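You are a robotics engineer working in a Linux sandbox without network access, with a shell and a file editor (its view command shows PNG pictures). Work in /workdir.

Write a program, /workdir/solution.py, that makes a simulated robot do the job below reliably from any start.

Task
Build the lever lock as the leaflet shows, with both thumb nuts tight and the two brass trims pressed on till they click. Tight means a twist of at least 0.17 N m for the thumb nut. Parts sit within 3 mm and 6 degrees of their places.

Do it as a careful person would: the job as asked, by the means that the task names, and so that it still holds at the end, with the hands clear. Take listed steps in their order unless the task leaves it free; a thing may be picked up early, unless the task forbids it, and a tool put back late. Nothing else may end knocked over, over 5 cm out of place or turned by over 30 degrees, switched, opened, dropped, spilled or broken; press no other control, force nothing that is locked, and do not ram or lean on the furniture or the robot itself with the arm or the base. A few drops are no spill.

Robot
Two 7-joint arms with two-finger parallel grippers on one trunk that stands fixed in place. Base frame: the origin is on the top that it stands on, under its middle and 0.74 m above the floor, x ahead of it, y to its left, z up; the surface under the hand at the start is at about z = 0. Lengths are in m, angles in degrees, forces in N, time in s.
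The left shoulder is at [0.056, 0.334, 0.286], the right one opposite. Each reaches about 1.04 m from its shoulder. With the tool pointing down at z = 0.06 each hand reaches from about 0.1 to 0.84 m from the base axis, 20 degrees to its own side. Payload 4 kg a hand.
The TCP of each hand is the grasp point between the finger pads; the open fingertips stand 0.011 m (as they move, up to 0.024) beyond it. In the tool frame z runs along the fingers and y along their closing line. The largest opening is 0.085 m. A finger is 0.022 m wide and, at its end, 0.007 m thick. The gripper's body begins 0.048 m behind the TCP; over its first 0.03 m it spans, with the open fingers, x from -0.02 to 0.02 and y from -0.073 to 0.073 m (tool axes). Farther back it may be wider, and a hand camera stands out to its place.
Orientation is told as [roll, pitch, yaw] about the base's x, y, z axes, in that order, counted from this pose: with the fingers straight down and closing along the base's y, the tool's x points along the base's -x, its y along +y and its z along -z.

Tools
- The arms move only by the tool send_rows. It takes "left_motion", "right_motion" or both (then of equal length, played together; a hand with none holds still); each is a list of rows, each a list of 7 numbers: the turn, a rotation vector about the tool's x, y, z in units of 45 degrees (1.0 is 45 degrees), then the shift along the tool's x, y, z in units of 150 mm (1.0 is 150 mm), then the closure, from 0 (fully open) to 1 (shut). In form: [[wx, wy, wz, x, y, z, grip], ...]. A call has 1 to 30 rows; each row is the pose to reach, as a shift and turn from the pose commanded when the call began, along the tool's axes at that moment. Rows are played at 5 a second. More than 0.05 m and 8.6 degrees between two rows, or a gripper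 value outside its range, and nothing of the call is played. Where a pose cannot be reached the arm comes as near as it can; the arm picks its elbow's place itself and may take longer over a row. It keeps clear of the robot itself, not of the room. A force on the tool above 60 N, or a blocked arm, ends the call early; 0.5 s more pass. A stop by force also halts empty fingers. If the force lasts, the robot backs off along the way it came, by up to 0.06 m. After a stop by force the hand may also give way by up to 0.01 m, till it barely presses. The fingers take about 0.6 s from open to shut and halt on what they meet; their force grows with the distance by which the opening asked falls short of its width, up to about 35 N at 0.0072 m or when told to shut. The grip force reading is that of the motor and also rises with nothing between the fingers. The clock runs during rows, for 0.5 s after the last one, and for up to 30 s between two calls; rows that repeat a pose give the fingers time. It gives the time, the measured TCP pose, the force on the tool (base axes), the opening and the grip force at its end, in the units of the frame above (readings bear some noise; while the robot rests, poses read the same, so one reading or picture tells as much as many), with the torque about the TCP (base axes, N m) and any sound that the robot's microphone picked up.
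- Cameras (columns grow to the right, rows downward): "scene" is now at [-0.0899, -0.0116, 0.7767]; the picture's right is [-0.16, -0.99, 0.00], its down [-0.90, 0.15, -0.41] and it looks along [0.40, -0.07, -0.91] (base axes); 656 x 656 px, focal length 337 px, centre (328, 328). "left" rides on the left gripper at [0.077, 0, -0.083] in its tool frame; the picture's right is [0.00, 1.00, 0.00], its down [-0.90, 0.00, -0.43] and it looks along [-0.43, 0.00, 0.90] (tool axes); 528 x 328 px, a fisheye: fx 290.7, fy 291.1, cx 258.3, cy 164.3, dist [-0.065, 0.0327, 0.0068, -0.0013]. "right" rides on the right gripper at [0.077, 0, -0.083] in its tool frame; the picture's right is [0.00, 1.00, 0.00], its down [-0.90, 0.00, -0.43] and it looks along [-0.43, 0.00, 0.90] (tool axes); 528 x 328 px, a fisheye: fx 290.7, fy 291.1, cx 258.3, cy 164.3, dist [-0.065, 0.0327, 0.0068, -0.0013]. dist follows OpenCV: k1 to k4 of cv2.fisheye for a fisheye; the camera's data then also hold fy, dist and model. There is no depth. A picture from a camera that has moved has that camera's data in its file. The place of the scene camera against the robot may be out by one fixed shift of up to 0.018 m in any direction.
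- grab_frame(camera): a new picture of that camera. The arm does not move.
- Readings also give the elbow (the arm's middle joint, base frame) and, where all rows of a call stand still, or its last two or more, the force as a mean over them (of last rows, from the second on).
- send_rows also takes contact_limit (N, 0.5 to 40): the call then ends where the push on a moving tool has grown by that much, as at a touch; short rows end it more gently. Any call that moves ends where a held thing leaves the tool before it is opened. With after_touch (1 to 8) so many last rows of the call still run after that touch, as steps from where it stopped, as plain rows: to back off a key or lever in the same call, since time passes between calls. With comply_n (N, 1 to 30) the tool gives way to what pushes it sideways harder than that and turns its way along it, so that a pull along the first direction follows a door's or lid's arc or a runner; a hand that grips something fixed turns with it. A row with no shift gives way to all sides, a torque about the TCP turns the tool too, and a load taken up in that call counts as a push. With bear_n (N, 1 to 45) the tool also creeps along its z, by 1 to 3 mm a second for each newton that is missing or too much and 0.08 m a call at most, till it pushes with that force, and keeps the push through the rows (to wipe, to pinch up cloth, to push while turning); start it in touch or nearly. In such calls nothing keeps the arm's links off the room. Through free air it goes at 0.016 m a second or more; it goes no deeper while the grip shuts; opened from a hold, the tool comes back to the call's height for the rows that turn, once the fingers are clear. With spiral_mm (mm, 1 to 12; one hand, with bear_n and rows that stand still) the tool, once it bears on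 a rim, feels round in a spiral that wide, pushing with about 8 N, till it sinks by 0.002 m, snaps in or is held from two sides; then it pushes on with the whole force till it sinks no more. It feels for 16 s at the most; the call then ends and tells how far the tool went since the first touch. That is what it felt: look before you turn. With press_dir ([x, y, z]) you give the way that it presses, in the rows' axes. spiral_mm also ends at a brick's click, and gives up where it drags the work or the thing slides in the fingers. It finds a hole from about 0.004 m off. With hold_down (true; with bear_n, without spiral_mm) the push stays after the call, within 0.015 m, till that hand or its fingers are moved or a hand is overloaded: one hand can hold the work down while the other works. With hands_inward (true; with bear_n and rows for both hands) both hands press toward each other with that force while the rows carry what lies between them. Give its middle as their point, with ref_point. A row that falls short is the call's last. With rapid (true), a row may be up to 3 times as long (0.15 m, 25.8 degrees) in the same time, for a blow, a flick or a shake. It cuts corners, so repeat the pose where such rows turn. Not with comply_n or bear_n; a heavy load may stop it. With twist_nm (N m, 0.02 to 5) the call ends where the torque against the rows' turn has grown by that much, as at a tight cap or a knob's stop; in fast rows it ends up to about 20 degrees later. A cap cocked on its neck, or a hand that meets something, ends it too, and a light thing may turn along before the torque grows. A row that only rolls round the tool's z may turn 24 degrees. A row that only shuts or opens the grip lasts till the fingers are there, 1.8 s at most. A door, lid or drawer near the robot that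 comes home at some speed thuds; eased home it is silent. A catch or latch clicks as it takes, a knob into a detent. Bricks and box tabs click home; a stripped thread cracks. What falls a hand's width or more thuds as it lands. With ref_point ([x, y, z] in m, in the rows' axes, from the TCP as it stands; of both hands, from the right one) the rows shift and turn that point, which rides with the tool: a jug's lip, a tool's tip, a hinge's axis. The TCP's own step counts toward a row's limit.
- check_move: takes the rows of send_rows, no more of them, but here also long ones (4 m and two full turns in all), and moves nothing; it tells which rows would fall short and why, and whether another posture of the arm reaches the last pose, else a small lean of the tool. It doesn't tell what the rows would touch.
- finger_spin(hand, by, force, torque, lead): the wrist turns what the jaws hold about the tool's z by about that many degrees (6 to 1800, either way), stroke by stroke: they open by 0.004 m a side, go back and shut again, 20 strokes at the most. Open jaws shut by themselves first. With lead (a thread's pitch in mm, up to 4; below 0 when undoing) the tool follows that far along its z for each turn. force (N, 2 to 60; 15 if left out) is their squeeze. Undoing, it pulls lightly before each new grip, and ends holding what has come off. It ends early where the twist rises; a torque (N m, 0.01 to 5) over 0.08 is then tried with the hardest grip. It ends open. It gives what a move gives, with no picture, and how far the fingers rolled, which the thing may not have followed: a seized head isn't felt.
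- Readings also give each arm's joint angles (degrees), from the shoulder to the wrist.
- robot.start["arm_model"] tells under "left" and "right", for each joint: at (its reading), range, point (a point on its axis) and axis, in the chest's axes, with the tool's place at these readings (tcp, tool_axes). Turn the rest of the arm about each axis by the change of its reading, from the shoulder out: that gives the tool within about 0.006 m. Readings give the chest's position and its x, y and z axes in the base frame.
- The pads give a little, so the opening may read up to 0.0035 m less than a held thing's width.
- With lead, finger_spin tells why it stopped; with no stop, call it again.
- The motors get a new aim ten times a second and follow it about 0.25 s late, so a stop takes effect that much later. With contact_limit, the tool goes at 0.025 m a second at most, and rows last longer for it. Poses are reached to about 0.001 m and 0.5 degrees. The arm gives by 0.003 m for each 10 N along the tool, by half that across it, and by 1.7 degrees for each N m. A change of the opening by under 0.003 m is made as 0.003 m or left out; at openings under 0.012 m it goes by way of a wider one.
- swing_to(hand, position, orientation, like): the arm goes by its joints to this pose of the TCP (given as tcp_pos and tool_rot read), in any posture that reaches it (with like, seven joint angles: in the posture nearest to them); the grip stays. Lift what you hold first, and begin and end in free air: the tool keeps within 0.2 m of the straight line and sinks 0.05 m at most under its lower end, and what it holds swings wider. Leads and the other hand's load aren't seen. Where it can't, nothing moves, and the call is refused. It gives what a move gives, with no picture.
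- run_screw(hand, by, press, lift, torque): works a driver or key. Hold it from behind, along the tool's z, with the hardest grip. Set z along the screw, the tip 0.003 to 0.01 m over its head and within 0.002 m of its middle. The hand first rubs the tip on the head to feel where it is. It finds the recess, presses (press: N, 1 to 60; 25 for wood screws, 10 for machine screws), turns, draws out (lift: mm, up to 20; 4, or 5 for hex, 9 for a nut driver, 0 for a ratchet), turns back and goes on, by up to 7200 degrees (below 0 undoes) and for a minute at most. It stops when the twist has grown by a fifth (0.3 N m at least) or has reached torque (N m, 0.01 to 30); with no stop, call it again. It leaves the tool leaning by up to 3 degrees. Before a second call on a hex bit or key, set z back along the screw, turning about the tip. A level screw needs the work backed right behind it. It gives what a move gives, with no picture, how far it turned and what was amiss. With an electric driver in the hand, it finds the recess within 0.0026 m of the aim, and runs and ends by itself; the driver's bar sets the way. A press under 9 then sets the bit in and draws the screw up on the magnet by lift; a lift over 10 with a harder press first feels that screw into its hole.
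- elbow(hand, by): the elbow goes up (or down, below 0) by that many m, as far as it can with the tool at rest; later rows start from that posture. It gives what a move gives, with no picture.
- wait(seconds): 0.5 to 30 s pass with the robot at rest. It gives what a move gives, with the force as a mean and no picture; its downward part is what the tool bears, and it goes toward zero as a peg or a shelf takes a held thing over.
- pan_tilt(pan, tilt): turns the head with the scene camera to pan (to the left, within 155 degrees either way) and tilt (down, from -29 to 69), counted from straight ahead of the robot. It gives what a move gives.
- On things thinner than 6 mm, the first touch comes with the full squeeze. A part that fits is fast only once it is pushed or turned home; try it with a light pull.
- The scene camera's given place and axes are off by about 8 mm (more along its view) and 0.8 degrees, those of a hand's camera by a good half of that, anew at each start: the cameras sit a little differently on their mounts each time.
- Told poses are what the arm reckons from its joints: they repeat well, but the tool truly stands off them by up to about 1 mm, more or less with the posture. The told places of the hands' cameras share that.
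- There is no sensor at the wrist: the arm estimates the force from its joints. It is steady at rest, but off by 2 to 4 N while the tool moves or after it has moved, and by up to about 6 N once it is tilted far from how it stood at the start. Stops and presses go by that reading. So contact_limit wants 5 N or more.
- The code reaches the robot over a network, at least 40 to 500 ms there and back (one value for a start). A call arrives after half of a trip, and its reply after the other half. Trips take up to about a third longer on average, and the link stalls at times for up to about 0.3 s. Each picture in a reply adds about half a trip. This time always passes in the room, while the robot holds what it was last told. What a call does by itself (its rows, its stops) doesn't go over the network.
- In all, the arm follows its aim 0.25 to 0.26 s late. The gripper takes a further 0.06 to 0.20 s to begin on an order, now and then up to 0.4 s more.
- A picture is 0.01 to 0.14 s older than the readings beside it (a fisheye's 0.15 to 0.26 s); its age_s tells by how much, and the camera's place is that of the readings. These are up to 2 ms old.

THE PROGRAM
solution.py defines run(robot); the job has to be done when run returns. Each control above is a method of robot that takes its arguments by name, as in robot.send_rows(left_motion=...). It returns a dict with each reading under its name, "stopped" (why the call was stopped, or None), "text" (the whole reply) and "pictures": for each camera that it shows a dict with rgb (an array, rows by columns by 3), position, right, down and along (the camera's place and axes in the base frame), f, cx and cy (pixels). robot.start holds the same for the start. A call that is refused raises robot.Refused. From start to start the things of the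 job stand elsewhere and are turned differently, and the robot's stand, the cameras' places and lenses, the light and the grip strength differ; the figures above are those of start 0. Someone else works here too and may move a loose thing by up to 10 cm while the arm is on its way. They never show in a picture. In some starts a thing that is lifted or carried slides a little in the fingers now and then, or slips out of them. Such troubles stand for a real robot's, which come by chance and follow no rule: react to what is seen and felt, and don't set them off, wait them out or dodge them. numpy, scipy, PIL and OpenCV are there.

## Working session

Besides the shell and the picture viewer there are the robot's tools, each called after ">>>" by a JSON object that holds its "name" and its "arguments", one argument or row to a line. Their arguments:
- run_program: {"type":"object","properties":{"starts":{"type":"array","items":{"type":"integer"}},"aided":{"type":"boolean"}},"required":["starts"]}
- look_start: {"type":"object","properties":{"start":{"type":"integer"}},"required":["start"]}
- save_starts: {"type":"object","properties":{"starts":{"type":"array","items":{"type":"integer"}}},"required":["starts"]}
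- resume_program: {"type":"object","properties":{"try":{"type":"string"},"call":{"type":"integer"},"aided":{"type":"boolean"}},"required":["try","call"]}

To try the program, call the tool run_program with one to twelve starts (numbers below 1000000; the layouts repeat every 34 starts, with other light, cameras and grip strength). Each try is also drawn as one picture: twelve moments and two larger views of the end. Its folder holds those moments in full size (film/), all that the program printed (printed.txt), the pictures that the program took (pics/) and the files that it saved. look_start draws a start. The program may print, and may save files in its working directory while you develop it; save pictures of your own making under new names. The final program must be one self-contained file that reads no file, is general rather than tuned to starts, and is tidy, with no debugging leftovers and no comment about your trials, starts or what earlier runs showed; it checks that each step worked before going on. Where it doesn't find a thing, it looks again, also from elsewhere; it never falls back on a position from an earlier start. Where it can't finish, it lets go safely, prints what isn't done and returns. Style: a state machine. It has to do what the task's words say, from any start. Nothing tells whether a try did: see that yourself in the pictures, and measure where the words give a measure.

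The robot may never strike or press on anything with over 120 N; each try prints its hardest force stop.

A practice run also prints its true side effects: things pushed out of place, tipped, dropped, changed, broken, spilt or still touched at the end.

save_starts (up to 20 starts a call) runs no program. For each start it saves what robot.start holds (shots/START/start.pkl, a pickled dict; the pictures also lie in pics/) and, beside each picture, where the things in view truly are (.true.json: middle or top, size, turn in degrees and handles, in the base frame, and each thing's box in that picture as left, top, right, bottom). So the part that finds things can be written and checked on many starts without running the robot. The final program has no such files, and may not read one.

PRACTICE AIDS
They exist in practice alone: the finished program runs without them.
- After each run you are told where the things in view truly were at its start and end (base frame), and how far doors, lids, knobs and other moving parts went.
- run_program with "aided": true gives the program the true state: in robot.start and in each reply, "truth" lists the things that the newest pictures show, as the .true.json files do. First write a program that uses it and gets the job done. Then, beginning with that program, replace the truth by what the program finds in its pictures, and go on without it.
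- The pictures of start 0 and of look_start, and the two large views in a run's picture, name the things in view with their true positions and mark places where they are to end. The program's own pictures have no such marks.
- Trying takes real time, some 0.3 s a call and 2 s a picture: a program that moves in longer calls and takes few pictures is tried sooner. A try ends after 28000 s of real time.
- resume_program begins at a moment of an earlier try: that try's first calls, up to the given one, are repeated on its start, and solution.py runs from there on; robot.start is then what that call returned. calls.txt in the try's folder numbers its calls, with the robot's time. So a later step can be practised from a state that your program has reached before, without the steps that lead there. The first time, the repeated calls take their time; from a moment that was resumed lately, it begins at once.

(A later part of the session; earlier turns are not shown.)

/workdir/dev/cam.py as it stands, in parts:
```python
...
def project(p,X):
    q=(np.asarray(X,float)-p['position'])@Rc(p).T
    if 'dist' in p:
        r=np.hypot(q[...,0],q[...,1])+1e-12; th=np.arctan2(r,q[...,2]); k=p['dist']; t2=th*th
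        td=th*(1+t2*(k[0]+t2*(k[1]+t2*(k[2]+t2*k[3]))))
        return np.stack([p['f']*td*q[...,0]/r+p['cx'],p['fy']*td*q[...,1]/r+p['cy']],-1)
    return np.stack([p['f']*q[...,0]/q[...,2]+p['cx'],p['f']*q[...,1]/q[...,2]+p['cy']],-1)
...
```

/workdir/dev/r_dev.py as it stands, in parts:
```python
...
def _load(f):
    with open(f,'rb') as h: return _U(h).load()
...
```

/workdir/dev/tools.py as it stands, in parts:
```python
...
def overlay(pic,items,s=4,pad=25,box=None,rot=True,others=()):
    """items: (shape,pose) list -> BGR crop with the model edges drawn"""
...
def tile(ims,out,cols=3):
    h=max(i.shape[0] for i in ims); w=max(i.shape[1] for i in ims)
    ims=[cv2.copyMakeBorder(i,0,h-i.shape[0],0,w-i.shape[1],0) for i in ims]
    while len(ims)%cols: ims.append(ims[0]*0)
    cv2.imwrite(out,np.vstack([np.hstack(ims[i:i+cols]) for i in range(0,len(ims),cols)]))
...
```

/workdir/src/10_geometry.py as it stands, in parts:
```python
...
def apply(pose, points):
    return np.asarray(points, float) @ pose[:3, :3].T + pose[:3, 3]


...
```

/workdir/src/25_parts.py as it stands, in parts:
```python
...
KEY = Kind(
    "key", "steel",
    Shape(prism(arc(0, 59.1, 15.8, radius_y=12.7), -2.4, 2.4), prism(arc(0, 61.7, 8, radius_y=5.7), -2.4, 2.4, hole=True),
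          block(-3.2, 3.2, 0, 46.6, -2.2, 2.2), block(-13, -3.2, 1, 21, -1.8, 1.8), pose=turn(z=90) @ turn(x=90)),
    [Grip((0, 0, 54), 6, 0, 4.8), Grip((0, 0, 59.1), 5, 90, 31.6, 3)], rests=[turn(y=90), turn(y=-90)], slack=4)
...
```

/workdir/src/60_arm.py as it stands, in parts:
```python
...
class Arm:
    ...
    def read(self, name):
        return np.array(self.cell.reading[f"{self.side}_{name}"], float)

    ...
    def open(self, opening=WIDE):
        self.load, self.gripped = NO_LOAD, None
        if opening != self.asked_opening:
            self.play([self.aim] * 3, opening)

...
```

```bash
cd /workdir && cat src/70_planning.py
```

```text
# ----------------------------------------------------------------------------------------------
# Choosing how to hold a part so that it can be both taken and put in its place
# ----------------------------------------------------------------------------------------------

class Relief:
    """The heights of the things round a spot, each widened by a margin."""

    CELL, HALF = 0.5, 150

    def __init__(self, centre, things):
        self.corner, size = centre[:2] - self.HALF, int(2 * self.HALF / self.CELL)
        outlines = []
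        for shape, pose in things:
            pose = pose @ inverse(shape.drawn)
            for rings, hole in shape.solids:
                rings = apply(pose, rings)
                for band in () if hole else zip(rings, rings[1:]):
                    cells = np.round((np.array(band)[..., :2] - self.corner) / self.CELL * 16).astype(np.int32)
                    flat = cells if abs(pose[2, 2]) > 0.99 else [cv2.convexHull(cells.reshape(-1, 2))]
                    outlines += [(np.array(band)[..., 2].max(), outline) for outline in flat]
        self.maps = {0: np.zeros((size, size), np.float32)}
        for height, outline in sorted(outlines, key=lambda item: item[0]):
            cv2.fillPoly(self.maps[0], [outline], float(height), shift=4)

    def headroom(self, points, margin=0):
        """How far the points could sink before one of them meets something."""
        if margin not in self.maps:
            side = 2 * round(margin / self.CELL) + 1
            self.maps[margin] = cv2.dilate(self.maps[0], cv2.getStructuringElement(cv2.MORPH_ELLIPSE, (side, side)))
        cells = np.clip(((points[..., :2] - self.corner) / self.CELL + 0.5).astype(int), 0, len(self.maps[0]) - 1)
        return (points[..., 2] - self.maps[margin][cells[..., 1], cells[..., 0]]).min(-1)


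# Ways to hold a part, as arrays: the tool's poses in the part's axes, the part's widths and the costs.
Holds = collections.namedtuple("Holds", "tools widths costs")
Stand = collections.namedtuple("Stand", "cost tool opening pose")
Plan = collections.namedtuple("Plan", "cost part arm held width take put final")

LEANS = [0, *(sign * lean for lean in (5, 10, 15, 20, *range(28, 180, 8)) for sign in (1, -1))]
STEEPEST = 60.5
STROKE = 96


def holds_from(rows):
    return Holds(*map(np.array, zip(*rows)))


@functools.cache
def holds_of(kind):
    """All ways to hold the part; those that have less of it between the pads cost more."""
    rows = []
    for grip, side, lean in itertools.product(kind.grips, (-90, 90)[:1 + kind.turns % 2], LEANS):
        tool = tool_at(grip.point, grip.yaw + side, lean)
        for (rank, share), across in itertools.product(enumerate((1, 0.78, 0.57, 0.42, 0.25)), (0, 4, -4, 7.5, -7.5)):
            if grip.depth * share > 2:
                rows.append((tool @ shift(across, 0, grip.depth * share - tip_depth(grip.width)), grip.width,
                             grip.cost + 0.6 * rank + abs(across) / 5))
    return holds_from(rows)


def load_of(kind, held):
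    """Balls round a part that is held in this pose of the tool's axes."""
    box = np.array(list(itertools.product(*np.linspace(kind.shape.points.min(0), kind.shape.points.max(0), 3).T)))
    return np.c_[apply(held, box), np.full(len(box), 4)]


def strokes(nut, tool):
    """The poses between which the tool turns to run the nut down."""
    return [about(nut, share * STROKE) @ tool for share in (-0.5, 0, 0.5)]


class Site:
    """A pose at which a part is to be taken or put, among the things round it.

    At its `seat` in the lock a steep slant costs more, and a nut needs room for the hand's strokes.
    Only the holds with the indices `among` are thought of."""

    def __init__(self, room, kind, pose, things, holds, seat=False, among=slice(None)):
        self.room, self.kind, self.holds, self.seat = room, kind, holds, seat
        self.around, self.own = (Relief(apply(pose, kind.middle), some) for some in (things, [(kind.shape, pose)]))
        self.poses, self.known, self.unreached = pose @ np.array(kind.twins), {}, set()
        slants = np.full((len(holds.costs), len(self.poses)), np.inf)
        slants[among] = self._slants(self.poses @ holds.tools[among, None], holds.widths[among, None])
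        self.costs = slants / 12 + (np.maximum(slants - 20, 0) / 6 if seat else 0)
        self.floors = self.costs.min(1)
        self.fingers = functools.cache(self._fingers)

    def _slants(self, tools, widths):
        """How much each of these tool poses slants; infinite where it is plainly of no use."""
        slants = np.degrees(np.arccos(np.clip(-tools[..., 2, 2], -1, 1)))
        usable = (slants <= STEEPEST) & (np.abs(tools[..., 2, 1]) < 0.55)
        for width in np.unique(widths):
            some = usable & (widths == width)
            points = hand_corners(width + 1.5) @ tools[some][:, :3, :3].transpose(0, 2, 1) + tools[some][:, None, :3, 3]
            usable[some] = np.minimum(self.around.headroom(points), self.own.headroom(points)) > 0
        return np.where(usable, slants, np.inf)

    def _fingers(self, hold, twin):
        """The cost of the cramped room that the fingers have here, and how far to open them; None if they have none."""
        tool, width = self.poses[twin] @ self.holds.tools[hold], self.holds.widths[hold]
        if self.own.headroom(apply(tool, hand_points(width + 1.5))) < 0:
            return None
        for cost, spare, margin in ((0, 10, 3), (0.3, 6, 2.5), (0.8, 4.5, 1.5), (1.6, 4, 0.5), (3, 3, 0), (6, 1, 0)):
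            points = apply(tool, hand_points(width, width + spare))
            if self.around.headroom(points, margin) > 0.4 and self.own.headroom(points[-2 * len(FINGER_BODY.points):]) > 0:
                if self.room.clearance(points[::7]) > margin:
                    return cost, max(width + max(spare, 3), 12.5)
        return None

    def reached(self, arm, stand):
        """Whether the arm can come down to this stand."""
        tool = stand.tool
        attitude = arm.side, *np.round(tool[:3, :3] * 20).ravel()
        if attitude not in self.unreached:
            turns = strokes(stand.pose, tool) if self.seat and self.kind is NUT else []
            if self.room.stance(arm.limb, [raised(tool, load_of(self.kind, inverse(tool) @ stand.pose)), tool, *turns]):
                return True
        self.unreached.add(attitude)
        return False

    def stand(self, arm, hold):
        """The best way for this arm to stand here with the hold of this index; None if there is none."""
        if (arm.side, hold) not in self.known:
            options = []
            for twin in np.flatnonzero(np.isfinite(self.costs[hold])):
                tool = self.poses[twin] @ self.holds.tools[hold]
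                bend = arm.limb.bend(tool)
                room = self.fingers(hold, twin) if 22 < bend < 146 else None
                if room:
                    ease = max(0, 45 - bend) / 15 + max(0, bend - 135) / 10 + abs(arm.limb.sketch(tool)[6]) / 400
                    options.append(Stand(room[0] + ease + self.costs[hold, twin], tool, room[1], self.poses[twin]))
            options.sort(key=lambda option: option.cost)
            self.known[arm.side, hold] = next((option for option in options if self.reached(arm, option)), None)
        return self.known[arm.side, hold]

    def handy(self, arms):
        """Indices of the best holds that can be used here, one for each arm and attitude of the tool."""
        found = {}
        for hold in np.argsort(self.holds.costs + self.floors)[:np.isfinite(self.floors).sum()]:
            for arm in arms:
                attitude = arm.side, *np.round(self.holds.tools[hold, :3, :3], 2).ravel()
                if len(found.setdefault(attitude, [])) < 8 and self.stand(arm, hold):
                    found[attitude].append(hold)
        return np.unique([hold for holds in found.values() for hold in holds]).astype(int)


def best_plan(arms, part, here, there, limit=np.inf):
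    """The cheapest way under the limit for one arm to bring the part from one site to the other, or None."""
    best, holds = None, here.holds
    floors = holds.costs + here.floors + there.floors
    for hold in np.argsort(floors):
        if floors[hold] >= limit:
            break
        for arm in arms:
            put = there.stand(arm, hold)
            take = put and here.stand(arm, hold)
            if take and holds.costs[hold] + take.cost + put.cost < limit:
                limit = holds.costs[hold] + take.cost + put.cost
                best = Plan(limit, part, arm, inverse(holds.tools[hold]), holds.widths[hold], take, put, there.seat)
    return best


class Planner:
    def __init__(self, bench):
        self.bench = bench

    def site(self, part, pose, holds=None, **options):
        return Site(self.bench.room, part.kind, pose, self.bench.things(part), holds or holds_of(part.kind), **options)

    def free_spots(self, part):
        """Places on the bench where the part can be set down, those with most room and nearest the case first."""
        spots = apply(self.bench.case, grid(range(-400, 341, 30), range(-280, 181, 30), 0))
        things = [apply(self.bench.case, CASE.points[::5]), *(other.points for other in self.bench.loose if other is not part)]
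        room = self.bench.room
        gaps = np.min([cdist(spots[:, :2], np.concatenate(things)[:, :2]).min(1), room.workplace(spots),
                       room.robot(spots + 100 * UP) - 40], 0) - part.kind.radius
        covered = np.any([Delaunay(points[:, :2]).find_simplex(spots[:, :2]) >= 0 for points in things], 0)
        costs = length(spots - self.bench.case[:3, 3]) - 5 * np.minimum(gaps, 50)
        kept = np.zeros((0, 3))
        for index in np.argsort(costs):
            if gaps[index] > 12 and not covered[index] and np.all(length(kept - spots[index]) > 80):
                kept = np.r_[kept, spots[index, None]]
        return kept

    def stops(self, part, spot):
        """The poses in which the part can rest at this spot."""
        return [planar(*spot, yaw) @ rest for rest in part.kind.rests
                for yaw in range(0, 360 // (part.kind.turns if abs(rest[2, 2]) > 0.99 else 1), 45)]

    def plan(self, arms, parts, goal):
        """How to bring one of the parts to the goal, or else to a stop on the way; None if there is no way."""
        there = self.site(parts[0], goal, seat=True)
        heres, best = [self.site(part, part.pose) for part in parts], None
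        for part, here in zip(parts, heres):
            best = best_plan(arms, part, here, there, best.cost if best else np.inf) or best
        if best and best.cost < 10:
            return best
        puts, limit = there.handy(arms), best.cost - 3 if best else np.inf
        for part, here in zip(parts, heres):
            takes = here.handy(arms)
            for count, spot in enumerate(self.free_spots(part)[:8] if len(takes) and len(puts) else []):
                if best and count > 1:
                    break
                for stop in self.stops(part, spot):
                    second = best_plan(arms, part, self.site(part, stop, among=puts), there, limit)
                    first = second and best_plan(arms, part, here, self.site(part, stop, among=takes), limit - second.cost)
                    if first:
                        best, limit = first, first.cost + second.cost - 1
        return best

    def stand(self, plan, pose, seat=False):
        """The stand for the plan's arm and hold with the part in this pose; None if there is none."""
        holds = holds_from([(inverse(plan.held), plan.width, 0)])
        return self.site(plan.part, pose, holds, seat=seat).stand(plan.arm, 0)

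    def way_down(self, plan):
        """The plan changed so that it sets the held part down on the bench; None if that cannot be done."""
        for lift, spot in itertools.product((0, 4, 10), self.free_spots(plan.part)[:8]):
            stands = [self.stand(plan, shift(z=lift) @ stop) for stop in self.stops(plan.part, spot)]
            if any(stands):
                return plan._replace(put=min(filter(None, stands), key=lambda stand: stand.cost), final=False)
        return None

    def poke(self, arms, part):
        """An arm, the first if it will do, and the tool's pose with its shut fingertips on the middle of a fitted part."""
        top = *part.kind.middle[:2], part.kind.shape.high[2] + 1
        holds = holds_from([(tool_at(top, yaw, lean) @ shift(-11 * np.sign(lean), 0, -tip_depth(0)), 0, 0)
                            for yaw in range(0, 360 // part.kind.turns, 30) for lean in LEANS[:11]])
        site = Site(self.bench.room, part.kind, part.pose, self.bench.things(), holds)
        options = [(stand.cost + rank, arm, stand.tool) for rank, arm in enumerate(arms)
                   for hold in range(len(holds.costs)) if (stand := site.stand(arm, hold))]
        if not options:
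            raise NoWay("no hand gets there to press")
        return min(options, key=lambda option: option[0])[1:]
```

```bash
cd /workdir && cat src/80_job.py
```

```text
# ----------------------------------------------------------------------------------------------
# The job: a state machine in which each state is a method that gives the next one
# ----------------------------------------------------------------------------------------------

class Job:
    def __init__(self, robot):
        self.cell = Cell(robot)
        self.lookout = Lookout(self.cell)
        self.bench = self.planner = self.plan = None
        self.lost, self.goal, self.entry, self.pressed = None, None, 0.0, False
        self.tries = collections.Counter()

    def run(self, state):
        while state:
            try:
                state = state()
            except Slipped as trouble:
                print(f"{self.kind.name}: {trouble}")
                self.bench.loose.remove(self.part)
                self.lost, state = self.arm.tool[:3, 3], self.recover
            except Trouble as trouble:
                print(f"{self.kind.name}: {trouble}")
                state = self.recover
            except Stuck as reason:
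                print(f"{self.kind.name}: {reason}")
                state = self.give_up

    @property
    def arm(self):
        return self.plan.arm

    @property
    def part(self):
        return self.plan.part

    @property
    def step(self):
        return STEPS[min(len(self.bench.fitted), len(STEPS) - 1) if self.bench else 0]

    @property
    def kind(self):
        return self.step[0]

    def seat(self, case):
        """The pose in which the next part is let go."""
        return case @ shift(z=self.kind.drop) @ self.step[1]

    def count(self, what, limit):
        self.tries[what] += 1
        if self.tries[what] > limit:
            raise Stuck(f"too many tries to {what}")
        return self.tries[what]

    # Looking round

    def find_case(self):
        turn_of_head = (None, 0, 40, -40)[self.count("find the case", 4) - 1]
        reply = self.cell.reading
        if turn_of_head is not None:
            self.cell.call("pan_tilt", pan=turn_of_head, tilt=60)
            reply = self.cell.call("grab_frame", camera="scene")
        limbs = [arm.limb for arm in self.cell.arms]
        for _, guess in case_guesses(Picture(reply["pictures"]["scene"], "scene"))[:3]:
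            self.cell.room = Room(level(guess), limbs)
            picture, _ = self.lookout.look(apply(level(guess), grid((-90, 0, 90), (-80, 0, 80), 30)), 160, sight=300)
            case, worth = see_case(picture, level(guess), 30)
            note("case", case[:3, 3], yaw_of(case), worth)
            if worth > 0.45:
                self.cell.room = Room(level(case), limbs)
                self.bench = Bench(level(case), self.cell.room)
                self.planner = Planner(self.bench)
                self.bench.observe(picture)
                return self.survey
        return self.find_case

    def scan(self, spots, height, kinds):
        """Looks at the spots until all parts of these kinds have been seen for sure."""
        while len(spots) > 2 and set(kinds) & set(self.bench.missing()):
            try:
                picture, shown = self.lookout.look(spots, height, sight=1.9 * height)
            except NoWay:
                return
            self.bench.observe(picture)
            note("scan", len(spots), shown.sum(), [kind.name for kind in self.bench.missing()])
            if not shown.any():
                return
            spots = spots[~shown]

    def survey(self):
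        self.scan(self.bench.spots(), 240, self.bench.wanted)
        return self.choose

    def seek(self):
        """Looks for the next part round the place where it was lost, then everywhere, then from nearer."""
        self.count("find it", 8)
        spots = self.bench.spots()
        if self.lost is None:
            self.scan(spots, (240, 170, 200, 150)[self.count("search the bench", 4) - 1], [self.kind])
        else:
            self.scan(spots[length((spots - self.lost)[:, :2]) < 130], 190, [self.kind])
            self.lost = None
        return self.seek if len(self.bench.of_kind(self.kind)) < self.bench.wanted.count(self.kind) else self.choose

    # Taking a part

    def choose(self):
        if len(self.bench.fitted) == len(STEPS):
            return self.finish
        parts = self.bench.of_kind(self.kind)
        if not parts:
            return self.seek
        willing = [arm for arm in self.cell.arms if self.tries[arm.side] <= self.tries[self.cell.other(arm).side] + 1]
        goal = self.seat(self.bench.case)
        plan = self.planner.plan(willing, parts, goal) or (len(willing) < 2 and self.planner.plan(self.cell.arms, parts, goal))
        if not plan:
            self.count("find a way to take it", 2)
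            self.lost = parts[0].middle
            self.bench.refute(parts[0])
            return self.seek
        self.plan = plan
        note("plan", self.kind.name, self.arm.side, plan.cost, plan.final, 180 - tilt_of(plan.take.tool), 180 - tilt_of(plan.put.tool), plan.take.cost, plan.put.cost)
        return self.approach

    def hover(self, tool, lift, least):
        """The pose at least `lift` over this one where the fingers can open, and how far they can: `least` or more."""
        headroom = Relief(tool[:3, 3], self.bench.things()).headroom(apply(tool, hand_points(WIDE, 50, 15)), 6)
        pose = shift(z=max(lift, 6 - headroom)) @ tool
        clear = (opening for opening in (WIDE, 65, 45) if self.cell.room.clearance(apply(pose, hand_points(opening))) > 5)
        return pose, max(least, next(clear, least))

    def approach(self):
        """Goes over the part and looks whether it still lies as it did."""
        self.count("get at it", 14)
        arm, part, take = self.arm, self.part, self.plan.take
        hover, opening = self.hover(take.tool, 45, take.opening)
        if opening < arm.asked_opening:
            arm.open(opening)
        self.cell.travel(arm, [raised(hover), hover, take.tool])
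        arm.move(hover, opening, step=25, rest=1)
        picture = arm.look()
        now = self.bench.track(picture, part)
        if part.kind not in (COVER, KEY):
            now = max(now, self.bench.recognise(picture, part.kind, part.middle), key=lambda sighting: sighting.worth)
        note("close look", now.worth, (inverse(part.pose) @ now.pose)[:3, 3], rotation_vector(inverse(part.pose) @ now.pose))
        if now.worth < 0.42:
            self.lost = part.middle
            self.bench.refute(part)
            self.bench.observe(picture)
            return self.seek
        part.pose, part.worth, part.eye = now.pose, max(now.worth, Bench.SURE + 0.01), now.eye
        self.bench.observe(picture, part)
        again = self.planner.stand(self.plan, part.pose)
        if again and again.cost < take.cost + 1 and np.all(apart(again.tool, take.tool) < (15, 25)):
            self.plan = self.plan._replace(take=again)
            return self.grasp
        state = self.choose()
        if state == self.approach and self.part is part and self.arm is arm:
            if np.all(apart(self.plan.take.tool, take.tool) < (15, 25)):
                return self.grasp
        return state

    def grasp(self):
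        arm, take, width = self.arm, self.plan.take, self.plan.width
        arm.move(self.hover(take.tool, 30, take.opening)[0], take.opening, step=15, rest=2)
        fingers = apply(take.tool, hand_points(take.opening))
        depth = -Relief(take.tool[:3, 3], self.bench.things()).headroom(fingers, 12)
        arm.move(shift(z=min(max(depth, 0) + 8, arm.aim[2, 3] - take.tool[2, 3])) @ take.tool, step=6)
        arm.feel(take.tool, step=2)
        off = (inverse(arm.tool) @ take.tool)[:3, 3]
        note("down", off, take.opening, arm.opening)
        if arm.tool[2, 3] - take.tool[2, 3] > 2.5:
            raise Trouble("the fingers met something beside it")
        if not arm.close_on(width):
            note("closed", arm.opening, width)
            arm.open(take.opening)
            raise Trouble("the fingers did not close on it")
        note("closed", arm.opening, width, arm.read("ft_force"))
        self.plan = self.plan._replace(held=shift(off[0], 0, off[2]) @ self.plan.held)
        arm.load, arm.gripped = load_of(self.kind, self.plan.held), arm.opening
        arm.move(shift(z=20) @ arm.aim, step=5)
        return self.carry

    # Putting it in its place

    def carry(self):
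        arm, put = self.arm, self.plan.put
        points = np.r_[apply(put.pose, self.kind.shape.points), apply(put.tool, hand_points(self.plan.width))]
        self.entry = max(4, -Relief(put.pose[:3, 3], self.bench.things(self.part)).headroom(points, 3))
        self.goal = put.pose
        above = shift(z=self.entry + 6) @ put.pose @ inverse(self.plan.held)
        turns = strokes(put.pose, put.tool) if self.plan.final and self.kind is NUT else []
        self.cell.travel(arm, [raised(above, arm.load), above, put.tool, *turns])
        arm.move(shift(z=20) @ above, step=25)
        arm.move(above, step=5)
        self.tries["insert"] = 0
        return self.align if self.plan.final else self.insert

    def align(self):
        """Measures the case and the held part in one picture, so that the camera's own errors cancel."""
        arm, plan = self.arm, self.plan
        picture = arm.look()
        held, worth = see_held(picture, self.kind, plan.held)
        case, borne_out = see_case(picture, self.bench.case, 0, [(self.kind.shape, arm.tool @ held)], self.bench.assembly())
        grip = shift(z=tip_depth(arm.opening) - 5); change = inverse(grip) @ held @ inverse(plan.held) @ grip
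        note("align", borne_out, (inverse(self.bench.case) @ case)[:3, 3], "held", worth, change[:3, 3], rotation_vector(change))
        show(picture, [(self.bench.assembly(), case), (self.kind.shape, arm.tool @ held)])
        if borne_out < 0.25 or np.any(apart(case, self.bench.case) > (4, 2)):
            case = self.bench.case
        self.plan = plan._replace(held=held)
        if np.any(apart(inverse(held), inverse(plan.held)) > (2.5, 4)):
            self.count("follow its slides", 8)
            put = self.planner.stand(self.plan, self.seat(self.bench.case), seat=True)
            note("slid", put and put.cost)
            if not put:
                return self.set_down
            self.plan = self.plan._replace(put=put)
            arm.load = load_of(self.kind, held)
            if np.any(apart(put.tool, plan.put.tool) > (15, 20)):
                return self.carry
        twin = inverse(self.seat(self.bench.case)) @ self.plan.put.pose
        self.goal = level(self.seat(case), self.seat(case)[2, 3]) @ twin
        return self.insert

    def insert(self):
        arm, target = self.arm, self.goal @ inverse(self.plan.held)
        above = shift(z=self.entry + 2) @ target
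        arm.move(above, step=4)
        self.cell.sounds.clear()
        arm.feel(shift(z=-2) @ target)
        note("insert", (inverse(self.bench.case) @ arm.tool - inverse(self.bench.case) @ target)[:3, 3], arm.read("ft_force"))
        if arm.tool[2, 3] - target[2, 3] > self.kind.slack and self.plan.final:
            self.tries["insert"] += 1
            arm.move(shift(z=4) @ above, step=4)
            if self.tries["insert"] > 4:
                raise Trouble("it does not go into its place")
            return self.align
        return self.screw if self.plan.final and self.kind is NUT else self.release

    def screw(self):
        """Runs the nut down in strokes round its stud, until the fingers slip on it under a firm twist."""
        arm, seated = self.arm, self.goal @ inverse(self.plan.held)
        height, half = arm.tool[2, 3] - seated[2, 3], STROKE / 2

        def sweep(start, end, z):
            return [about(self.goal, yaw) @ shift(z=z) @ seated for yaw in np.linspace(start, end, 13)]

        arm.play(sweep(0, -half, height - 1.5))
        arm.load, arm.gripped = NO_LOAD, None
        idle, firm = [0.0], 0
        while firm < 2 and height > -3:
            back, onward = sweep(-half, half, max(height, 0)), sweep(half, -half, max(height, 0) - 0.3)
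            arm.play([arm.aim, *back, back[-1], *onward], [self.plan.put.opening] * 14 + [0] * 14)
            if not arm.holds(self.plan.width):
                break
            height -= STROKE / 360 * PITCH
            firm = firm + 1 if arm.twist - np.median(idle) > TIGHT and height < 3 else 0
            idle += [arm.twist] * bool(height > 3)
            note("~stroke", height, arm.twist, yaw_of(arm.tool @ inverse(arm.aim)), arm.read("wrist_torque")[2], arm.read("ft_force"), arm.opening)
        if firm < 2:
            arm.open(self.plan.put.opening)
            self.part.pose, self.part.eye = self.goal, self.goal[:3, 3] + 300 * UP
            raise Trouble("it did not run down tight")
        note("tight", height)
        return self.release

    def release(self):
        arm, opening = self.arm, self.plan.put.opening
        arm.play([arm.tool if self.kind.drop else arm.aim])
        arm.open(opening)
        self.part.pose = self.plan.put.pose
        self.pressed = "snap" in self.cell.sounds
        hover, opening = self.hover(arm.aim, 45, opening)
        arm.move(shift(z=15) @ arm.aim, step=4)
        arm.move(hover, step=12)
        if not self.plan.final:
            self.count("take it anew", 6)
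            self.part.eye = self.part.middle + 300 * UP
            return self.choose
        self.part.pose = shift(z=-self.kind.drop) @ self.part.pose
        arm.open(opening)
        return self.inspect

    def inspect(self):
        """Looks whether the part sits in its place."""
        kind, place = self.step
        picture, others = self.arm.look(), self.bench.lock()
        case, worth = see_case(picture, self.bench.case, 0, [(kind.shape, self.part.pose)], self.bench.assembly())
        pose = fit([picture], kind.shape, case @ place, [1.5, 1.5, 0.5, 0.5, 0.5, 3], others=others)
        off = inverse(case @ place) @ pose
        note("inspect", worth, agreement(picture, kind.shape, pose, others), likeness(picture, kind, pose, others), off[:3, 3], rotation_vector(off))
        show(picture, [(self.bench.assembly(), case), (kind.shape, pose)])
        self.goal = level(inverse(case) @ pose, place[2, 3])
        return self.press if kind in TRIMS and not self.pressed else self.note_done

    def press(self):
        """Pushes the trim with the shut fingertips, harder and harder, until it clicks."""
        arm, tool = self.planner.poke([self.arm, self.cell.other(self.arm)], Part(self.kind, shift(z=-0.5) @ self.bench.case @ self.goal))
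        above = shift(z=12) @ tool
        self.cell.travel(arm, [raised(above), tool])
        arm.move(above, 0, step=15, rest=1)
        arm.feel(shift(z=-4) @ tool)
        self.cell.sounds.clear()
        touch = arm.aim
        while "snap" not in self.cell.sounds and arm.read("ft_force")[2] < 52 and touch[2, 3] - arm.aim[2, 3] < 32:
            if arm.move(shift(z=-3 if arm.read("ft_force")[2] < 42 else -1.5) @ arm.aim, step=1, rest=1):
                break
        note("press", self.cell.sounds, arm.read("ft_force"), (arm.tool - tool)[:3, 3], 180 - tilt_of(tool))
        arm.move(above, step=5)
        arm.rise()
        if "snap" not in self.cell.sounds:
            raise Trouble("it did not click")
        return self.note_done

    def note_done(self):
        self.bench.loose.remove(self.part)
        self.bench.fitted.append((self.kind, self.goal))
        self.tries.clear()
        return self.choose

    # Troubles, and the end

    def recover(self):
        self.count("get over troubles", 10)
        if self.plan is None:
            return self.choose if self.bench else self.find_case
        if self.arm.gripped:
            self.tries[self.arm.side] += 1
            return self.set_down
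        self.arm.move(shift(z=20) @ self.arm.tool, step=5)
        self.arm.rise()
        if self.lost is not None:
            return self.seek
        self.tries[self.arm.side] += 1
        return self.choose

    def set_down(self):
        plan = self.planner.way_down(self.plan)
        if not plan:
            raise Stuck("there is no place to set it down")
        self.plan = plan
        return self.carry

    def give_up(self):
        for arm in self.cell.arms:
            with contextlib.suppress(Trouble):
                if arm.gripped:
                    arm.feel(shift(z=-arm.aim[2, 3]) @ arm.aim, step=3)
                    arm.open(arm.opening + 6)
            with contextlib.suppress(Trouble):
                arm.rise()
        left = STEPS[len(self.bench.fitted):] if self.bench else STEPS
        print("Not done:", ", ".join(kind.name for kind, _ in left))

    def finish(self):
        for arm in self.cell.arms:
            arm.rise()
        print("The lock is built.")


def run(robot):
    job = Job(robot)
    job.run(job.find_case)
```

```bash
cd /workdir && cat dev/r_dev.py dev/pk.py dev/fake.py dev/t_plan.py dev/tools.py
```

```text
# ---- development harness ----
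import pickle, glob, os, json, traceback
np.set_printoptions(precision=2,suppress=True,linewidth=200)
_G=dict(n=0,calls=0,pic=0,job=None,state='')
_KINDS={K.name:K for K in [s[0] for s in STEPS]+BOARDS}
def _fmt(a):
    if isinstance(a,(float,np.floating)): return '%.2f'%a
    if isinstance(a,np.ndarray): return '['+' '.join('%.2f'%x for x in a.ravel())+']'
    return str(a)
def note(*a):
    with open('log.txt','a') as f: f.write('%d %.0fs '%(_G['calls'],_G.get('t',0))+' '.join(map(_fmt,a))+'\n')
def show(pic,items,s=3):
    im=cv2.resize(np.ascontiguousarray(pic.rgb[:,:,::-1]),None,fx=s,fy=s,interpolation=cv2.INTER_CUBIC)
    for k,(sh,T) in enumerate(items):
        idx,_=pic.visible(sh,T,[o for o in items if o[0] is not sh])
        for q in pic.project(apply(T,sh.points[idx]))*s+(s-1)/2:
            cv2.circle(im,tuple(np.round(q*16).astype(int)),9,[(0,255,0),(255,0,255),(0,0,255),(255,255,0)][k%4],-1,cv2.LINE_AA,4)
    cv2.imwrite('o%03d_%s.jpg'%(_G['pic'],_G['state']),cv2.rotate(im,cv2.ROTATE_180),[1,88])
class _P(pickle.Pickler):
    def persistent_id(self,o):
        if isinstance(o,Kind): return ('K',o.name)
        if o is _G['robot']: return ('R',)
        if isinstance(o,type) and globals().get(o.__name__) is o and o.__module__==Job.__module__: return ('T',o.__name__)
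        if isinstance(o,Shape):
            for k,v in globals().items():
                if v is o: return ('T',k)
            for k,v in _KINDS.items():
                if v.shape is o: return ('S',k)
    def reducer_override(self,o):
        if isinstance(o,Picture):
            d={k:v for k,v in vars(o).items() if k in('camera','tool','opening','fingers','rgb','focal','centre','fisheye','told','pose','balls')}
            d['tints']={}
            return object.__new__,(Picture,),d
        return NotImplemented
class _U(pickle.Unpickler):
    def persistent_load(self,p):
        return _KINDS[p[1]] if p[0]=='K' else _G['robot'] if p[0]=='R' else _KINDS[p[1]].shape if p[0]=='S' else globals()[p[1]]
Picture.image=functools.cached_property(lambda s:s.rgb.astype(np.float32)); Picture.image.__set_name__(Picture,'image')
def _dump(o,f):
    with open(f,'wb') as h: _P(h).dump(o)
def _load(f):
    with open(f,'rb') as h: return _U(h).load()
_call=Cell.call
def _logged(self,name,**k):
    try: r=_call(self,name,**k)
    finally: _G['calls']+=1
    _G['t']=r.get('time_s',_G.get('t',0)); _G['last']=r
    extra=[l for l in r.get('text','').split('\n') if not l.startswith(('left','right','time_s','chest','head pan','taken','stopped','strokes','fingers rolled'))]
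    if r.get('stopped') and 'as much as was asked' not in r['stopped'] or extra: note('!!',name,r.get('stopped'),extra)
    with open('text.txt','a') as f: f.write('#%d %s %s\n%s\n'%(_G['calls'],name,{a:b for a,b in k.items() if 'motion' not in a},r.get('text','')))
    return r
Cell.call=_logged
_play=Arm.play
def _played(self,poses,*a,**k):
    r=_play(self,poses,*a,**k)
    with open('aims.txt','a') as f: f.write(json.dumps([_G['calls'],self.side,bool(r),poses[-1].tolist(),self.tool.tolist(),self.joints.tolist(),self.read('ft_force').tolist()])+'\n')
    return r
Arm.play=_played
_look=Arm.look
def _saved(self):
    p=_look(self); _G['pic']+=1; _dump(p,'p%03d_%s.pkl'%(_G['pic'],_G['state'])); return p
Arm.look=_saved
def _key(r): return '%.4f_%.4f_%.1f'%(sum(r['left_tcp_pos']),sum(r['right_tcp_pos']),r['time_s'])
def _hook(job,state):
    _G['state']=state.__name__; _G['job']=job
    if _G.get('last') and job.bench:
        keep=job.cell.reading; job.cell.reading={k:v for k,v in keep.items() if k not in('pictures','truth')}
        os.makedirs('st',exist_ok=True); f='st/%s.pkl'%_key(keep)
        if not os.path.exists(f): _dump((job,state.__name__,_G['calls'],_G['pic']),f)
        job.cell.reading=keep
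    note('>>',state.__name__,len(job.bench.fitted) if job.bench else '')
def _wrap(name):
    f=getattr(Job,name)
    @functools.wraps(f)
    def g(self,*a):
        if _G.get('depth'): return f(self,*a)
        _hook(self,g); t0=time.process_time(); _G['depth']=1
        try:
            if STOP(self,name): return None
            return f(self,*a)
        except (Trouble,Stuck) as e: note('TROUBLE',name,e); raise
        finally:
            _G['depth']=0
            if time.process_time()-t0>8: note('cpu',time.process_time()-t0)
    setattr(Job,name,g)
def STOP(job,name): return False
_run=run
def run(robot):
    _G['robot']=robot
    for n in STATES: _wrap(n)
    try:
        if robot.start['time_s']>0.5:
            num=lambda k:np.array(list(map(float,k.split('_'))))*(100,100,1)
            f=min(sorted(glob.glob('/workdir/runs/*_%s/st/*.pkl'%os.getcwd().split('_')[-1]),reverse=True),key=lambda f:round(length(num(os.path.basename(f)[:-4])-num(_key(robot.start))),1))
            note('key',_key(robot.start))
            job,name,_G['calls'],_G['pic']=_load(f); job.cell.reading=robot.start; note('resumed',f)
            job.run(RESUME(job,name))
        else: _run(robot)
    except Exception: note(traceback.format_exc()); print(traceback.format_exc()[-600:])
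def RESUME(job,name): return getattr(job,name)
STATES='find_case survey seek choose approach grasp carry align insert screw press release inspect note_done recover set_down give_up finish'.split()
"""tools + loaders for the harness' pickles"""
exec(open('/workdir/dev/tools.py').read())
_n,_s=note,show
exec(open('/workdir/dev/r_dev.py').read())
note,show=_n,_s
_G['robot']=object()
def rundir(r): return sorted(glob.glob(f'/workdir/runs/{r}*'))[-1]
def pic(r,n):
    f=glob.glob(f'{rundir(r)}/p{n:03d}_*.pkl')[0]; p=_load(f); p.name=os.path.basename(f)[:-4]; return p
def states(r):
    """call number -> (job, state name, calls, pics)"""
    out=[]
    for f in glob.glob(f'{rundir(r)}/st/*.pkl'): out.append((float(f[:-4].split('_')[-1]),f))
    return [f for _,f in sorted(out)]
def state_at(r,t):
    return _load(min(states(r),key=lambda f:abs(float(f[:-4].split('_')[-1])-t)))
def raw(p,s=2,box=None):
    return overlay(p,[],s=s,box=box or [0,0,528,328])
# kinematic stand-in for the robot, for testing planners offline
exec(open('/workdir/dev/tools.py').read())
class Fake:
    class Refused(Exception): pass
    def __init__(s,k):
        s.start=pickle.load(open(f'/workdir/shots/{k}/start.pkl','rb')); s.r=dict(s.start); s.t=0; s.log=[]
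        s.L={h:Limb(s.start['arm_model'][h],np.array(s.start['chest position'])) for h in ('left','right')}
    def set(s,h,q):
        T=s.L[h].frames(q)[2]; s.r=dict(s.r); s.r[h+'_joint angles']=q; s.r[h+'_tcp_pos']=T[:3,3]/1000
        s.r[h+'_tool_rot']=Rotation.from_matrix((T@DOWN)[:3,:3]).as_euler('xyz',degrees=True); return s.r
    def swing_to(s,hand,position,orientation,like):
        d=np.abs(np.array(like)-s.r[hand+'_joint angles']).max(); s.t+=d/20+0.5; s.log.append((hand[0],round(d)))
        return s.set(hand,np.array(like))
    def send_rows(s,**k):
        for h in ('left','right'):
            if h+'_motion' in k:
                q=np.array(s.r[h+'_joint angles']); T=s.L[h].frames(q)[2]
                for row in k[h+'_motion']:
                    q=s.L[h].solve(q,T@shift(*np.array(row[3:6])*150)@turn(*np.array(row[:3])*45)); s.t+=0.2
                s.set(h,q)
        s.t+=0.5
        return s.r
    def grab_frame(s,camera): return s.r
CASES=pickle.load(open('/workdir/dev/cases.pkl','rb'))
time.sleep=lambda t:None
exec(open('/workdir/dev/tools.py').read())
KINDS={K.name:K for K in [s[0] for s in STEPS]+BOARDS}
class A: pass
def setup(k):
    d=pickle.load(open(f'/workdir/dev/bench/{k}.pkl','rb')); C=d['case']; b=Bench(C,room_of(k,C))
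    b.loose=[Part(KINDS[n],T,w) for n,T,w,_ in d['loose']]
    for K,T,t in true_poses(k):
        if K in (SPRING,BARREL,KEY) or (K is KNOB and t<5) or K in LEVERS:
            T=shift(z=-apply(T,K.shape.points)[:,2].min())@T if apply(T,K.shape.points)[:,2].min()<2 else T
            b.loose=[p for p in b.loose if p.kind is not K]+[Part(K,T)]
    s=pickle.load(open(f'/workdir/shots/{k}/start.pkl','rb')); c=A(); c.arms=[]
    for h in ('left','right'):
        a=A(); a.side=h; a.limb=Limb(s['arm_model'][h],np.array(s['chest position'])); c.arms.append(a)
    return c,b
if __name__=='__main__':
  for k in (list(map(int,sys.argv[1:])) if sys.argv[1] not in 'ab' else range('ab'.index(sys.argv[1]),34,2)):
    c,b=setup(k); P=Planner(b); out=[]; t0=time.time()
    for K,G in STEPS:
        parts=b.of_kind(K)
        if parts:
            p=parts[0]; txt=''; t1=time.time()
            for _ in range(3):
                pl=P.plan(c.arms,parts,b.case@shift(z=K.drop)@G)
                if pl is None: txt+='NONE'; break
                txt+='%s%.0f/%.0f'%(pl.arm.side[0],pl.cost,180-tilt_of(pl.put.tool))
                p=pl.part
                if pl.final: break
                txt+='>'; p.pose=pl.put.pose
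            if time.time()-t1>8: txt+='(%.0fs)'%(time.time()-t1)
            if 'NONE' in txt or 's' in txt or '>' in txt or pl.cost>5 or len(sys.argv)<3 and sys.argv[1] not in 'ab': out.append(K.name.replace(' lever','')+':'+txt)
            b.loose.remove(p)
        b.fitted.append((K,G))
    print(k,'%.0fs'%(time.time()-t0),*out,flush=True)
import sys, os, glob, pickle, time
sys.path.insert(0,'/workdir/dev')
for _f in sorted(glob.glob('/workdir/src/[1-8]*.py')):
    exec(compile(open(_f).read(),_f,'exec'))
np.set_printoptions(precision=2,suppress=True,linewidth=200)
def load(f,usecam=True):
    p=pickle.load(open(f,'rb'))
    T=np.eye(4); T[:3,:3]=p['R']; T[:3,3]=p['tcp']*1000
    pic=Picture(p,p['hand'],T,p['width']*1000); pic.name=os.path.basename(f)[:-4]
    return pic
def overlay(pic,items,s=4,pad=25,box=None,rot=True,others=()):
    """items: (shape,pose) list -> BGR crop with the model edges drawn"""
    uvs=[]
    for sh,T in items:
        idx,_=pic.visible(sh,T,[o for o in list(items)+list(others) if o[0] is not sh])
        uvs.append(pic.project(apply(T,sh.points[idx])))
    if box is None:
        a=np.concatenate(uvs); c=(a.min(0)+a.max(0))/2 if len(a) else np.array([260,160])
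        if np.ndim(pad): h=np.array(pad)
        else: h=(a.max(0)-a.min(0))/2+pad
        box=[*np.round(c-h).astype(int),*(np.round(c-h).astype(int)+np.round(2*h).astype(int))]
    M=np.array([[s,0,-box[0]*s+(s-1)/2],[0,s,-box[1]*s+(s-1)/2]],float)
    im=cv2.warpAffine(np.ascontiguousarray(pic.rgb[:,:,::-1]),M,(int((box[2]-box[0])*s),int((box[3]-box[1])*s)),flags=cv2.INTER_CUBIC)
    for k,uv in enumerate(uvs):
        for q in uv@M[:,:2].T+M[:,2]:
            cv2.circle(im,tuple(np.round(q*16).astype(int)),10,[(0,255,0),(255,0,255),(0,0,255),(255,255,0)][k%4],-1,cv2.LINE_AA,4)
    if rot: im=cv2.rotate(im,cv2.ROTATE_180)
    cv2.putText(im,getattr(pic,'name',''),(3,14),0,0.5,(0,255,255),1)
    return im
def tile(ims,out,cols=3):
    h=max(i.shape[0] for i in ims); w=max(i.shape[1] for i in ims)
    ims=[cv2.copyMakeBorder(i,0,h-i.shape[0],0,w-i.shape[1],0) for i in ims]
    while len(ims)%cols: ims.append(ims[0]*0)
    cv2.imwrite(out,np.vstack([np.hstack(ims[i:i+cols]) for i in range(0,len(ims),cols)]))
def rectify(pic,T,x0,x1,y0,y1,res=0.1,grid=5):
    u,v=np.meshgrid(np.arange(x0,x1,res),np.arange(y1,y0,-res))
    m=pic.project(apply(T,np.stack([u,v,0*u],-1))).astype(np.float32)
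    im=cv2.remap(np.ascontiguousarray(pic.rgb[:,:,::-1]),m[...,0],m[...,1],cv2.INTER_CUBIC)
    if grid:
        for x in range(int(np.ceil(x0/grid)*grid),int(x1)+1,grid):
            for y in range(int(np.ceil(y0/grid)*grid),int(y1)+1,grid):
                cv2.circle(im,(round((x-x0)/res),round((y1-y)/res)),3 if x==0 and y==0 else 1,(0,0,255) if x%10==0 and y%10==0 else (0,255,0),-1)
            if x%10==0: cv2.putText(im,str(x),(round((x-x0)/res)-8,im.shape[0]-3),0,0.4,(255,255,0),1)
        for y in range(int(np.ceil(y0/10)*10),int(y1)+1,10): cv2.putText(im,str(y),(1,round((y1-y)/res)+4),0,0.4,(255,255,0),1)
    cv2.putText(im,getattr(pic,'name',''),(30,14),0,0.5,(0,255,255),1)
    return im
def mount(x): return shift(77,0,-83)@nudge(x)@shift(-77,0,83)@MOUNT0
MOUNT0=np.eye(4); MOUNT0[:3,:3]=np.array([[0,1,0],[-.9026,0,-.4305],[-.4305,0,.9026]]).T; MOUNT0[:3,3]=[77,0,-83]
def survey(k):
    f=sorted(glob.glob(f'/workdir/runs/*_start{k}/survey.pkl'))[-1]; d=pickle.load(open(f,'rb')); pics=[]
    for q in d['pics']:
        p=Picture.__new__(Picture); p.__dict__.update(q); p.image=p.rgb.astype(np.float32)
        p.balls=NO_LOAD; p.tints={}; p.fingers=[(FINGER,pose) for pose in finger_poses(p.tool,p.opening)]; p.pose=p.tool@d['mounts'][p.camera]; pics.append(p)
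    return pics,d['case']
def truth(k):
    import json
    return json.load(open(glob.glob(f'/workdir/shots/{k%34}/pics/*scene.true.json')[0]))['things']
SURVEYS=[0,2,4,33,35,37]+list(range(39,67))
NAMES={'latch bolt':LATCH,'latch spring':SPRING,'latch follower':FOLLOWER,'snib slide':SNIB,'dead bolt':DEAD_BOLT,'key barrel':BARREL,'spacer sleeve':SLEEVE,'clear lock plate':COVER,'spindle knob':KNOB,'lever key':KEY,'thumb nut':NUT,'knob rose':ROUND_TRIM,**{l.name+' plate':l for l in LEVERS}}
def true_poses(k,things=None):
    out=[]
    for t in things or truth(k):
        if t['name'] not in NAMES: print('unknown',t); continue
        K=NAMES[t['name']]
        out.append((K,planar(*np.array(t['centre'])*1000,t['yaw'])@turn(y=0 if K is SPRING else t["tilt"])@shift(*-K.middle),t['tilt']))
    return out

def room_of(k,C):
    s=pickle.load(open(f'/workdir/shots/{k%34}/start.pkl','rb'))
    return Room(C,[Limb(s['arm_model'][h],np.array(s['chest position'])) for h in ('left','right')])

def note(*a): pass
def show(*a): pass
```

```bash
cd /workdir && cat dev/r_drop.py && ls runs/023_start28 | head -50 && ls runs | tail -20
```

```text
def _viewing(job):
    arm, cell = job.arm, job.cell
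    other = cell.other(arm); s = 1 if arm.side == 'left' else -1
    def facing(p, sign, roll):
        return shift(*p) @ turn(x=-90 * sign) @ turn(z=roll)
    def go(a, tools):
        for t in tools:
            try:
                cell.travel(a, [t]); return True
            except NoWay as e: note('noway', e)
    x = 380
    go(arm, [planar(x, s * 260, 330, yaw) @ DOWN for yaw in (0, 180)])
    if not go(other, [facing((x, -s * 70, 300), s, r) for r in (-90 * s, 90 * s, 0, 180)]): return
    other.open()
    tips = other.aim
    for k, tools in enumerate(([planar(x, s * 70, 350, yaw) @ DOWN for yaw in (0, 180)], [planar(x, s * 70, 350, yaw) @ DOWN for yaw in (90, -90)],
                               [facing((x, s * 110, 300), -s, r) for r in (90 * s, -90 * s, 0, 180)])):
        if go(arm, tools):
            p = other.look(); _dump((p, arm.tool @ job.plan.held, job.kind.name), 'view_%s_%d.pkl' % (job.kind.name.replace(' ', ''), k))

def _experiment(robot):
    start = int(os.getcwd().split('start')[-1]); rng = np.random.default_rng(start)
    job = Job(robot); _G['job'] = job
    state = job.find_case
    while state != job.choose: state = state()
    bench = job.bench
    view = start in (28,)
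    order = ([KEY, NUT, OVAL_TRIM, ROUND_TRIM, FOLLOWER, KNOB] if view else
             [LEVERS[0], KEY, NUT, BARREL, LEVERS[1], FOLLOWER, SNIB, LEVERS[2], OVAL_TRIM, LATCH, SLEEVE, LEVERS[3], KNOB, DEAD_BOLT, ROUND_TRIM, SPRING, LEVERS[4], NUT, COVER])
    places = dict(STEPS); done = []
    for n, kind in enumerate(order):
        Job.step = property(lambda self: (kind, places[kind]))
        job.tries.clear(); job.lost = None
        try:
            state = job.choose
            while state != job.carry: state = state()
            arm = job.arm
            if view: _viewing(job)
            where = 'bench' if view else ('here', 'case', 'bench')[(n + start) % 3] if kind not in LEVERS + [KEY] else ('here', 'case', 'here')[(n + start) % 3]
            spot = {'here': job.part.middle + np.r_[rng.normal(0, 8, 2), 0], 'bench': job.planner.free_spots(job.part)[0],
                    'case': apply(bench.case, [rng.uniform(-60, 60), rng.uniform(-45, 45), 0])}[where]
            for _ in range(30):
                tool = planar(*spot[:2], 0, rng.uniform(-180, 180) if where != 'here' else 0) @ turn(*rng.normal(0, 14, 2), 0) @ shift(*-job.plan.take.tool[:3, 3]) @ job.plan.take.tool
                tool = raised(tool, arm.load)
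                if job.cell.room.stance(arm.limb, [tool]): break
            job.cell.travel(arm, [tool])
            if where != 'case': arm.move(shift(z=-rng.uniform(10, 45)) @ tool, step=15)
            lost = arm.tool @ job.plan.held
            arm.load, arm.gripped = NO_LOAD, None
            arm.play([arm.aim] * 6, arm.opening + 12)
        except Slipped as e:
            note('real slip', e); where = 'slip'; lost = job.arm.tool @ job.plan.held
        except (Trouble, Stuck) as e:
            note('skip', kind.name, e)
            if job.arm.gripped: job.arm.open()
            continue
        bench.loose.remove(job.part); job.arm.rise()
        spots = bench.spots(); pics = []; truths = []
        def look(spots, h, avoid=()):
            try: p, _ = job.lookout.look(spots, h, avoid, sight=1.9 * h + 30)
            except NoWay as e: note('no look', e); return
            pics.append(p); truths.append(_G['last'].get('truth'))
        look(spots[length((spots - lost[:3, 3])[:, :2]) < 130], 190)
        names = {LATCH: 'latch bolt', SPRING: 'latch spring', FOLLOWER: 'latch follower', SNIB: 'snib slide', SLEEVE: 'spacer sleeve', COVER: 'clear lock plate', KNOB: 'spindle knob', KEY: 'lever key', ROUND_TRIM: 'rose', OVAL_TRIM: 'shield'}
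        name = names.get(kind, kind.name)
        things = truths[0]['things'] if isinstance(truths[0], dict) else truths[0]
        cands = [t for t in things or [] if name in t['name']]
        t = min(cands, key=lambda t: length(np.array(t['centre']) * 1000 - lost[:3, 3]), default=None)
        at = np.array(t['centre']) * 1000 if t else np.r_[lost[:2, 3], 20]
        note('drop', kind.name, where, 'from', lost[:3, 3], 'moved', length((at - apply(lost, kind.middle))[:2]), t and (t['centre'], t['yaw'], t['tilt']))
        if length(at[:2]) < 1000 and at[2] > -20:
            for k in range(2): look(at + grid((-25, 0, 25), (-25, 0, 25), 0), 130, [p.eye for p in pics[1:]])
        _dump(dict(pics=pics, truths=truths, true=t, kind=kind, lost=lost, where=where, bench=bench), 'drop%02d.pkl' % n)
        if t: bench.refuted.clear()

def run(robot):
    _G['robot'] = robot
    try: _experiment(robot)
    except Exception: note(traceback.format_exc()); print(traceback.format_exc()[-900:])
aims.txt
calls.txt
drop00.pkl
drop01.pkl
drop02.pkl
drop03.pkl
drop05.pkl
film
film.png
log.txt
p001_.pkl
p002_.pkl
p003_.pkl
p004_.pkl
p005_.pkl
p006_.pkl
p007_.pkl
p008_.pkl
p009_.pkl
p010_.pkl
p011_.pkl
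p012_.pkl
p013_.pkl
p014_.pkl
p015_.pkl
p016_.pkl
p017_.pkl
p018_.pkl
p019_.pkl
p020_.pkl
p021_.pkl
p022_.pkl
p023_.pkl
p024_.pkl
p025_.pkl
p026_.pkl
p027_.pkl
p028_.pkl
p029_.pkl
p030_.pkl
p031_.pkl
p032_.pkl
p033_.pkl
pics
printed.txt
solution.py
text.txt
view_key_0.pkl
view_key_1.pkl
view_knob_0.pkl
011_start66
012_start0
013_start28
013_start6
014_start28
014_start6
015_start28
016_start28
017_start28
018_start28
019_start28
020_start28
021_start28
021_start6
022_start2
022_start4
023_start12
023_start25
023_start28
023_start6
```

```bash
cd /workdir && cat > /tmp/k.py <<'E'
exec(open('/workdir/dev/pk.py').read())
ims=[]
for k in (0,1):
    p,T,name=_load(f'runs/023_start28/view_key_{k}.pkl')
    ims.append(overlay(p,[(KEY.shape,T)],s=5,pad=(60,75),rot=False))
    c=p.project(apply(T,KEY.shape.points)); c=(c.min(0)+c.max(0))/2; h=np.array((60,75))
    ims.append(overlay(p,[],s=5,box=[*np.round(c-h).astype(int),*(np.round(c-h).astype(int)+2*h)],rot=False))
tile(ims,'v/m.png',4)
E
OMP_NUM_THREADS=1 python /tmp/k.py
```

```text
(no output)
```

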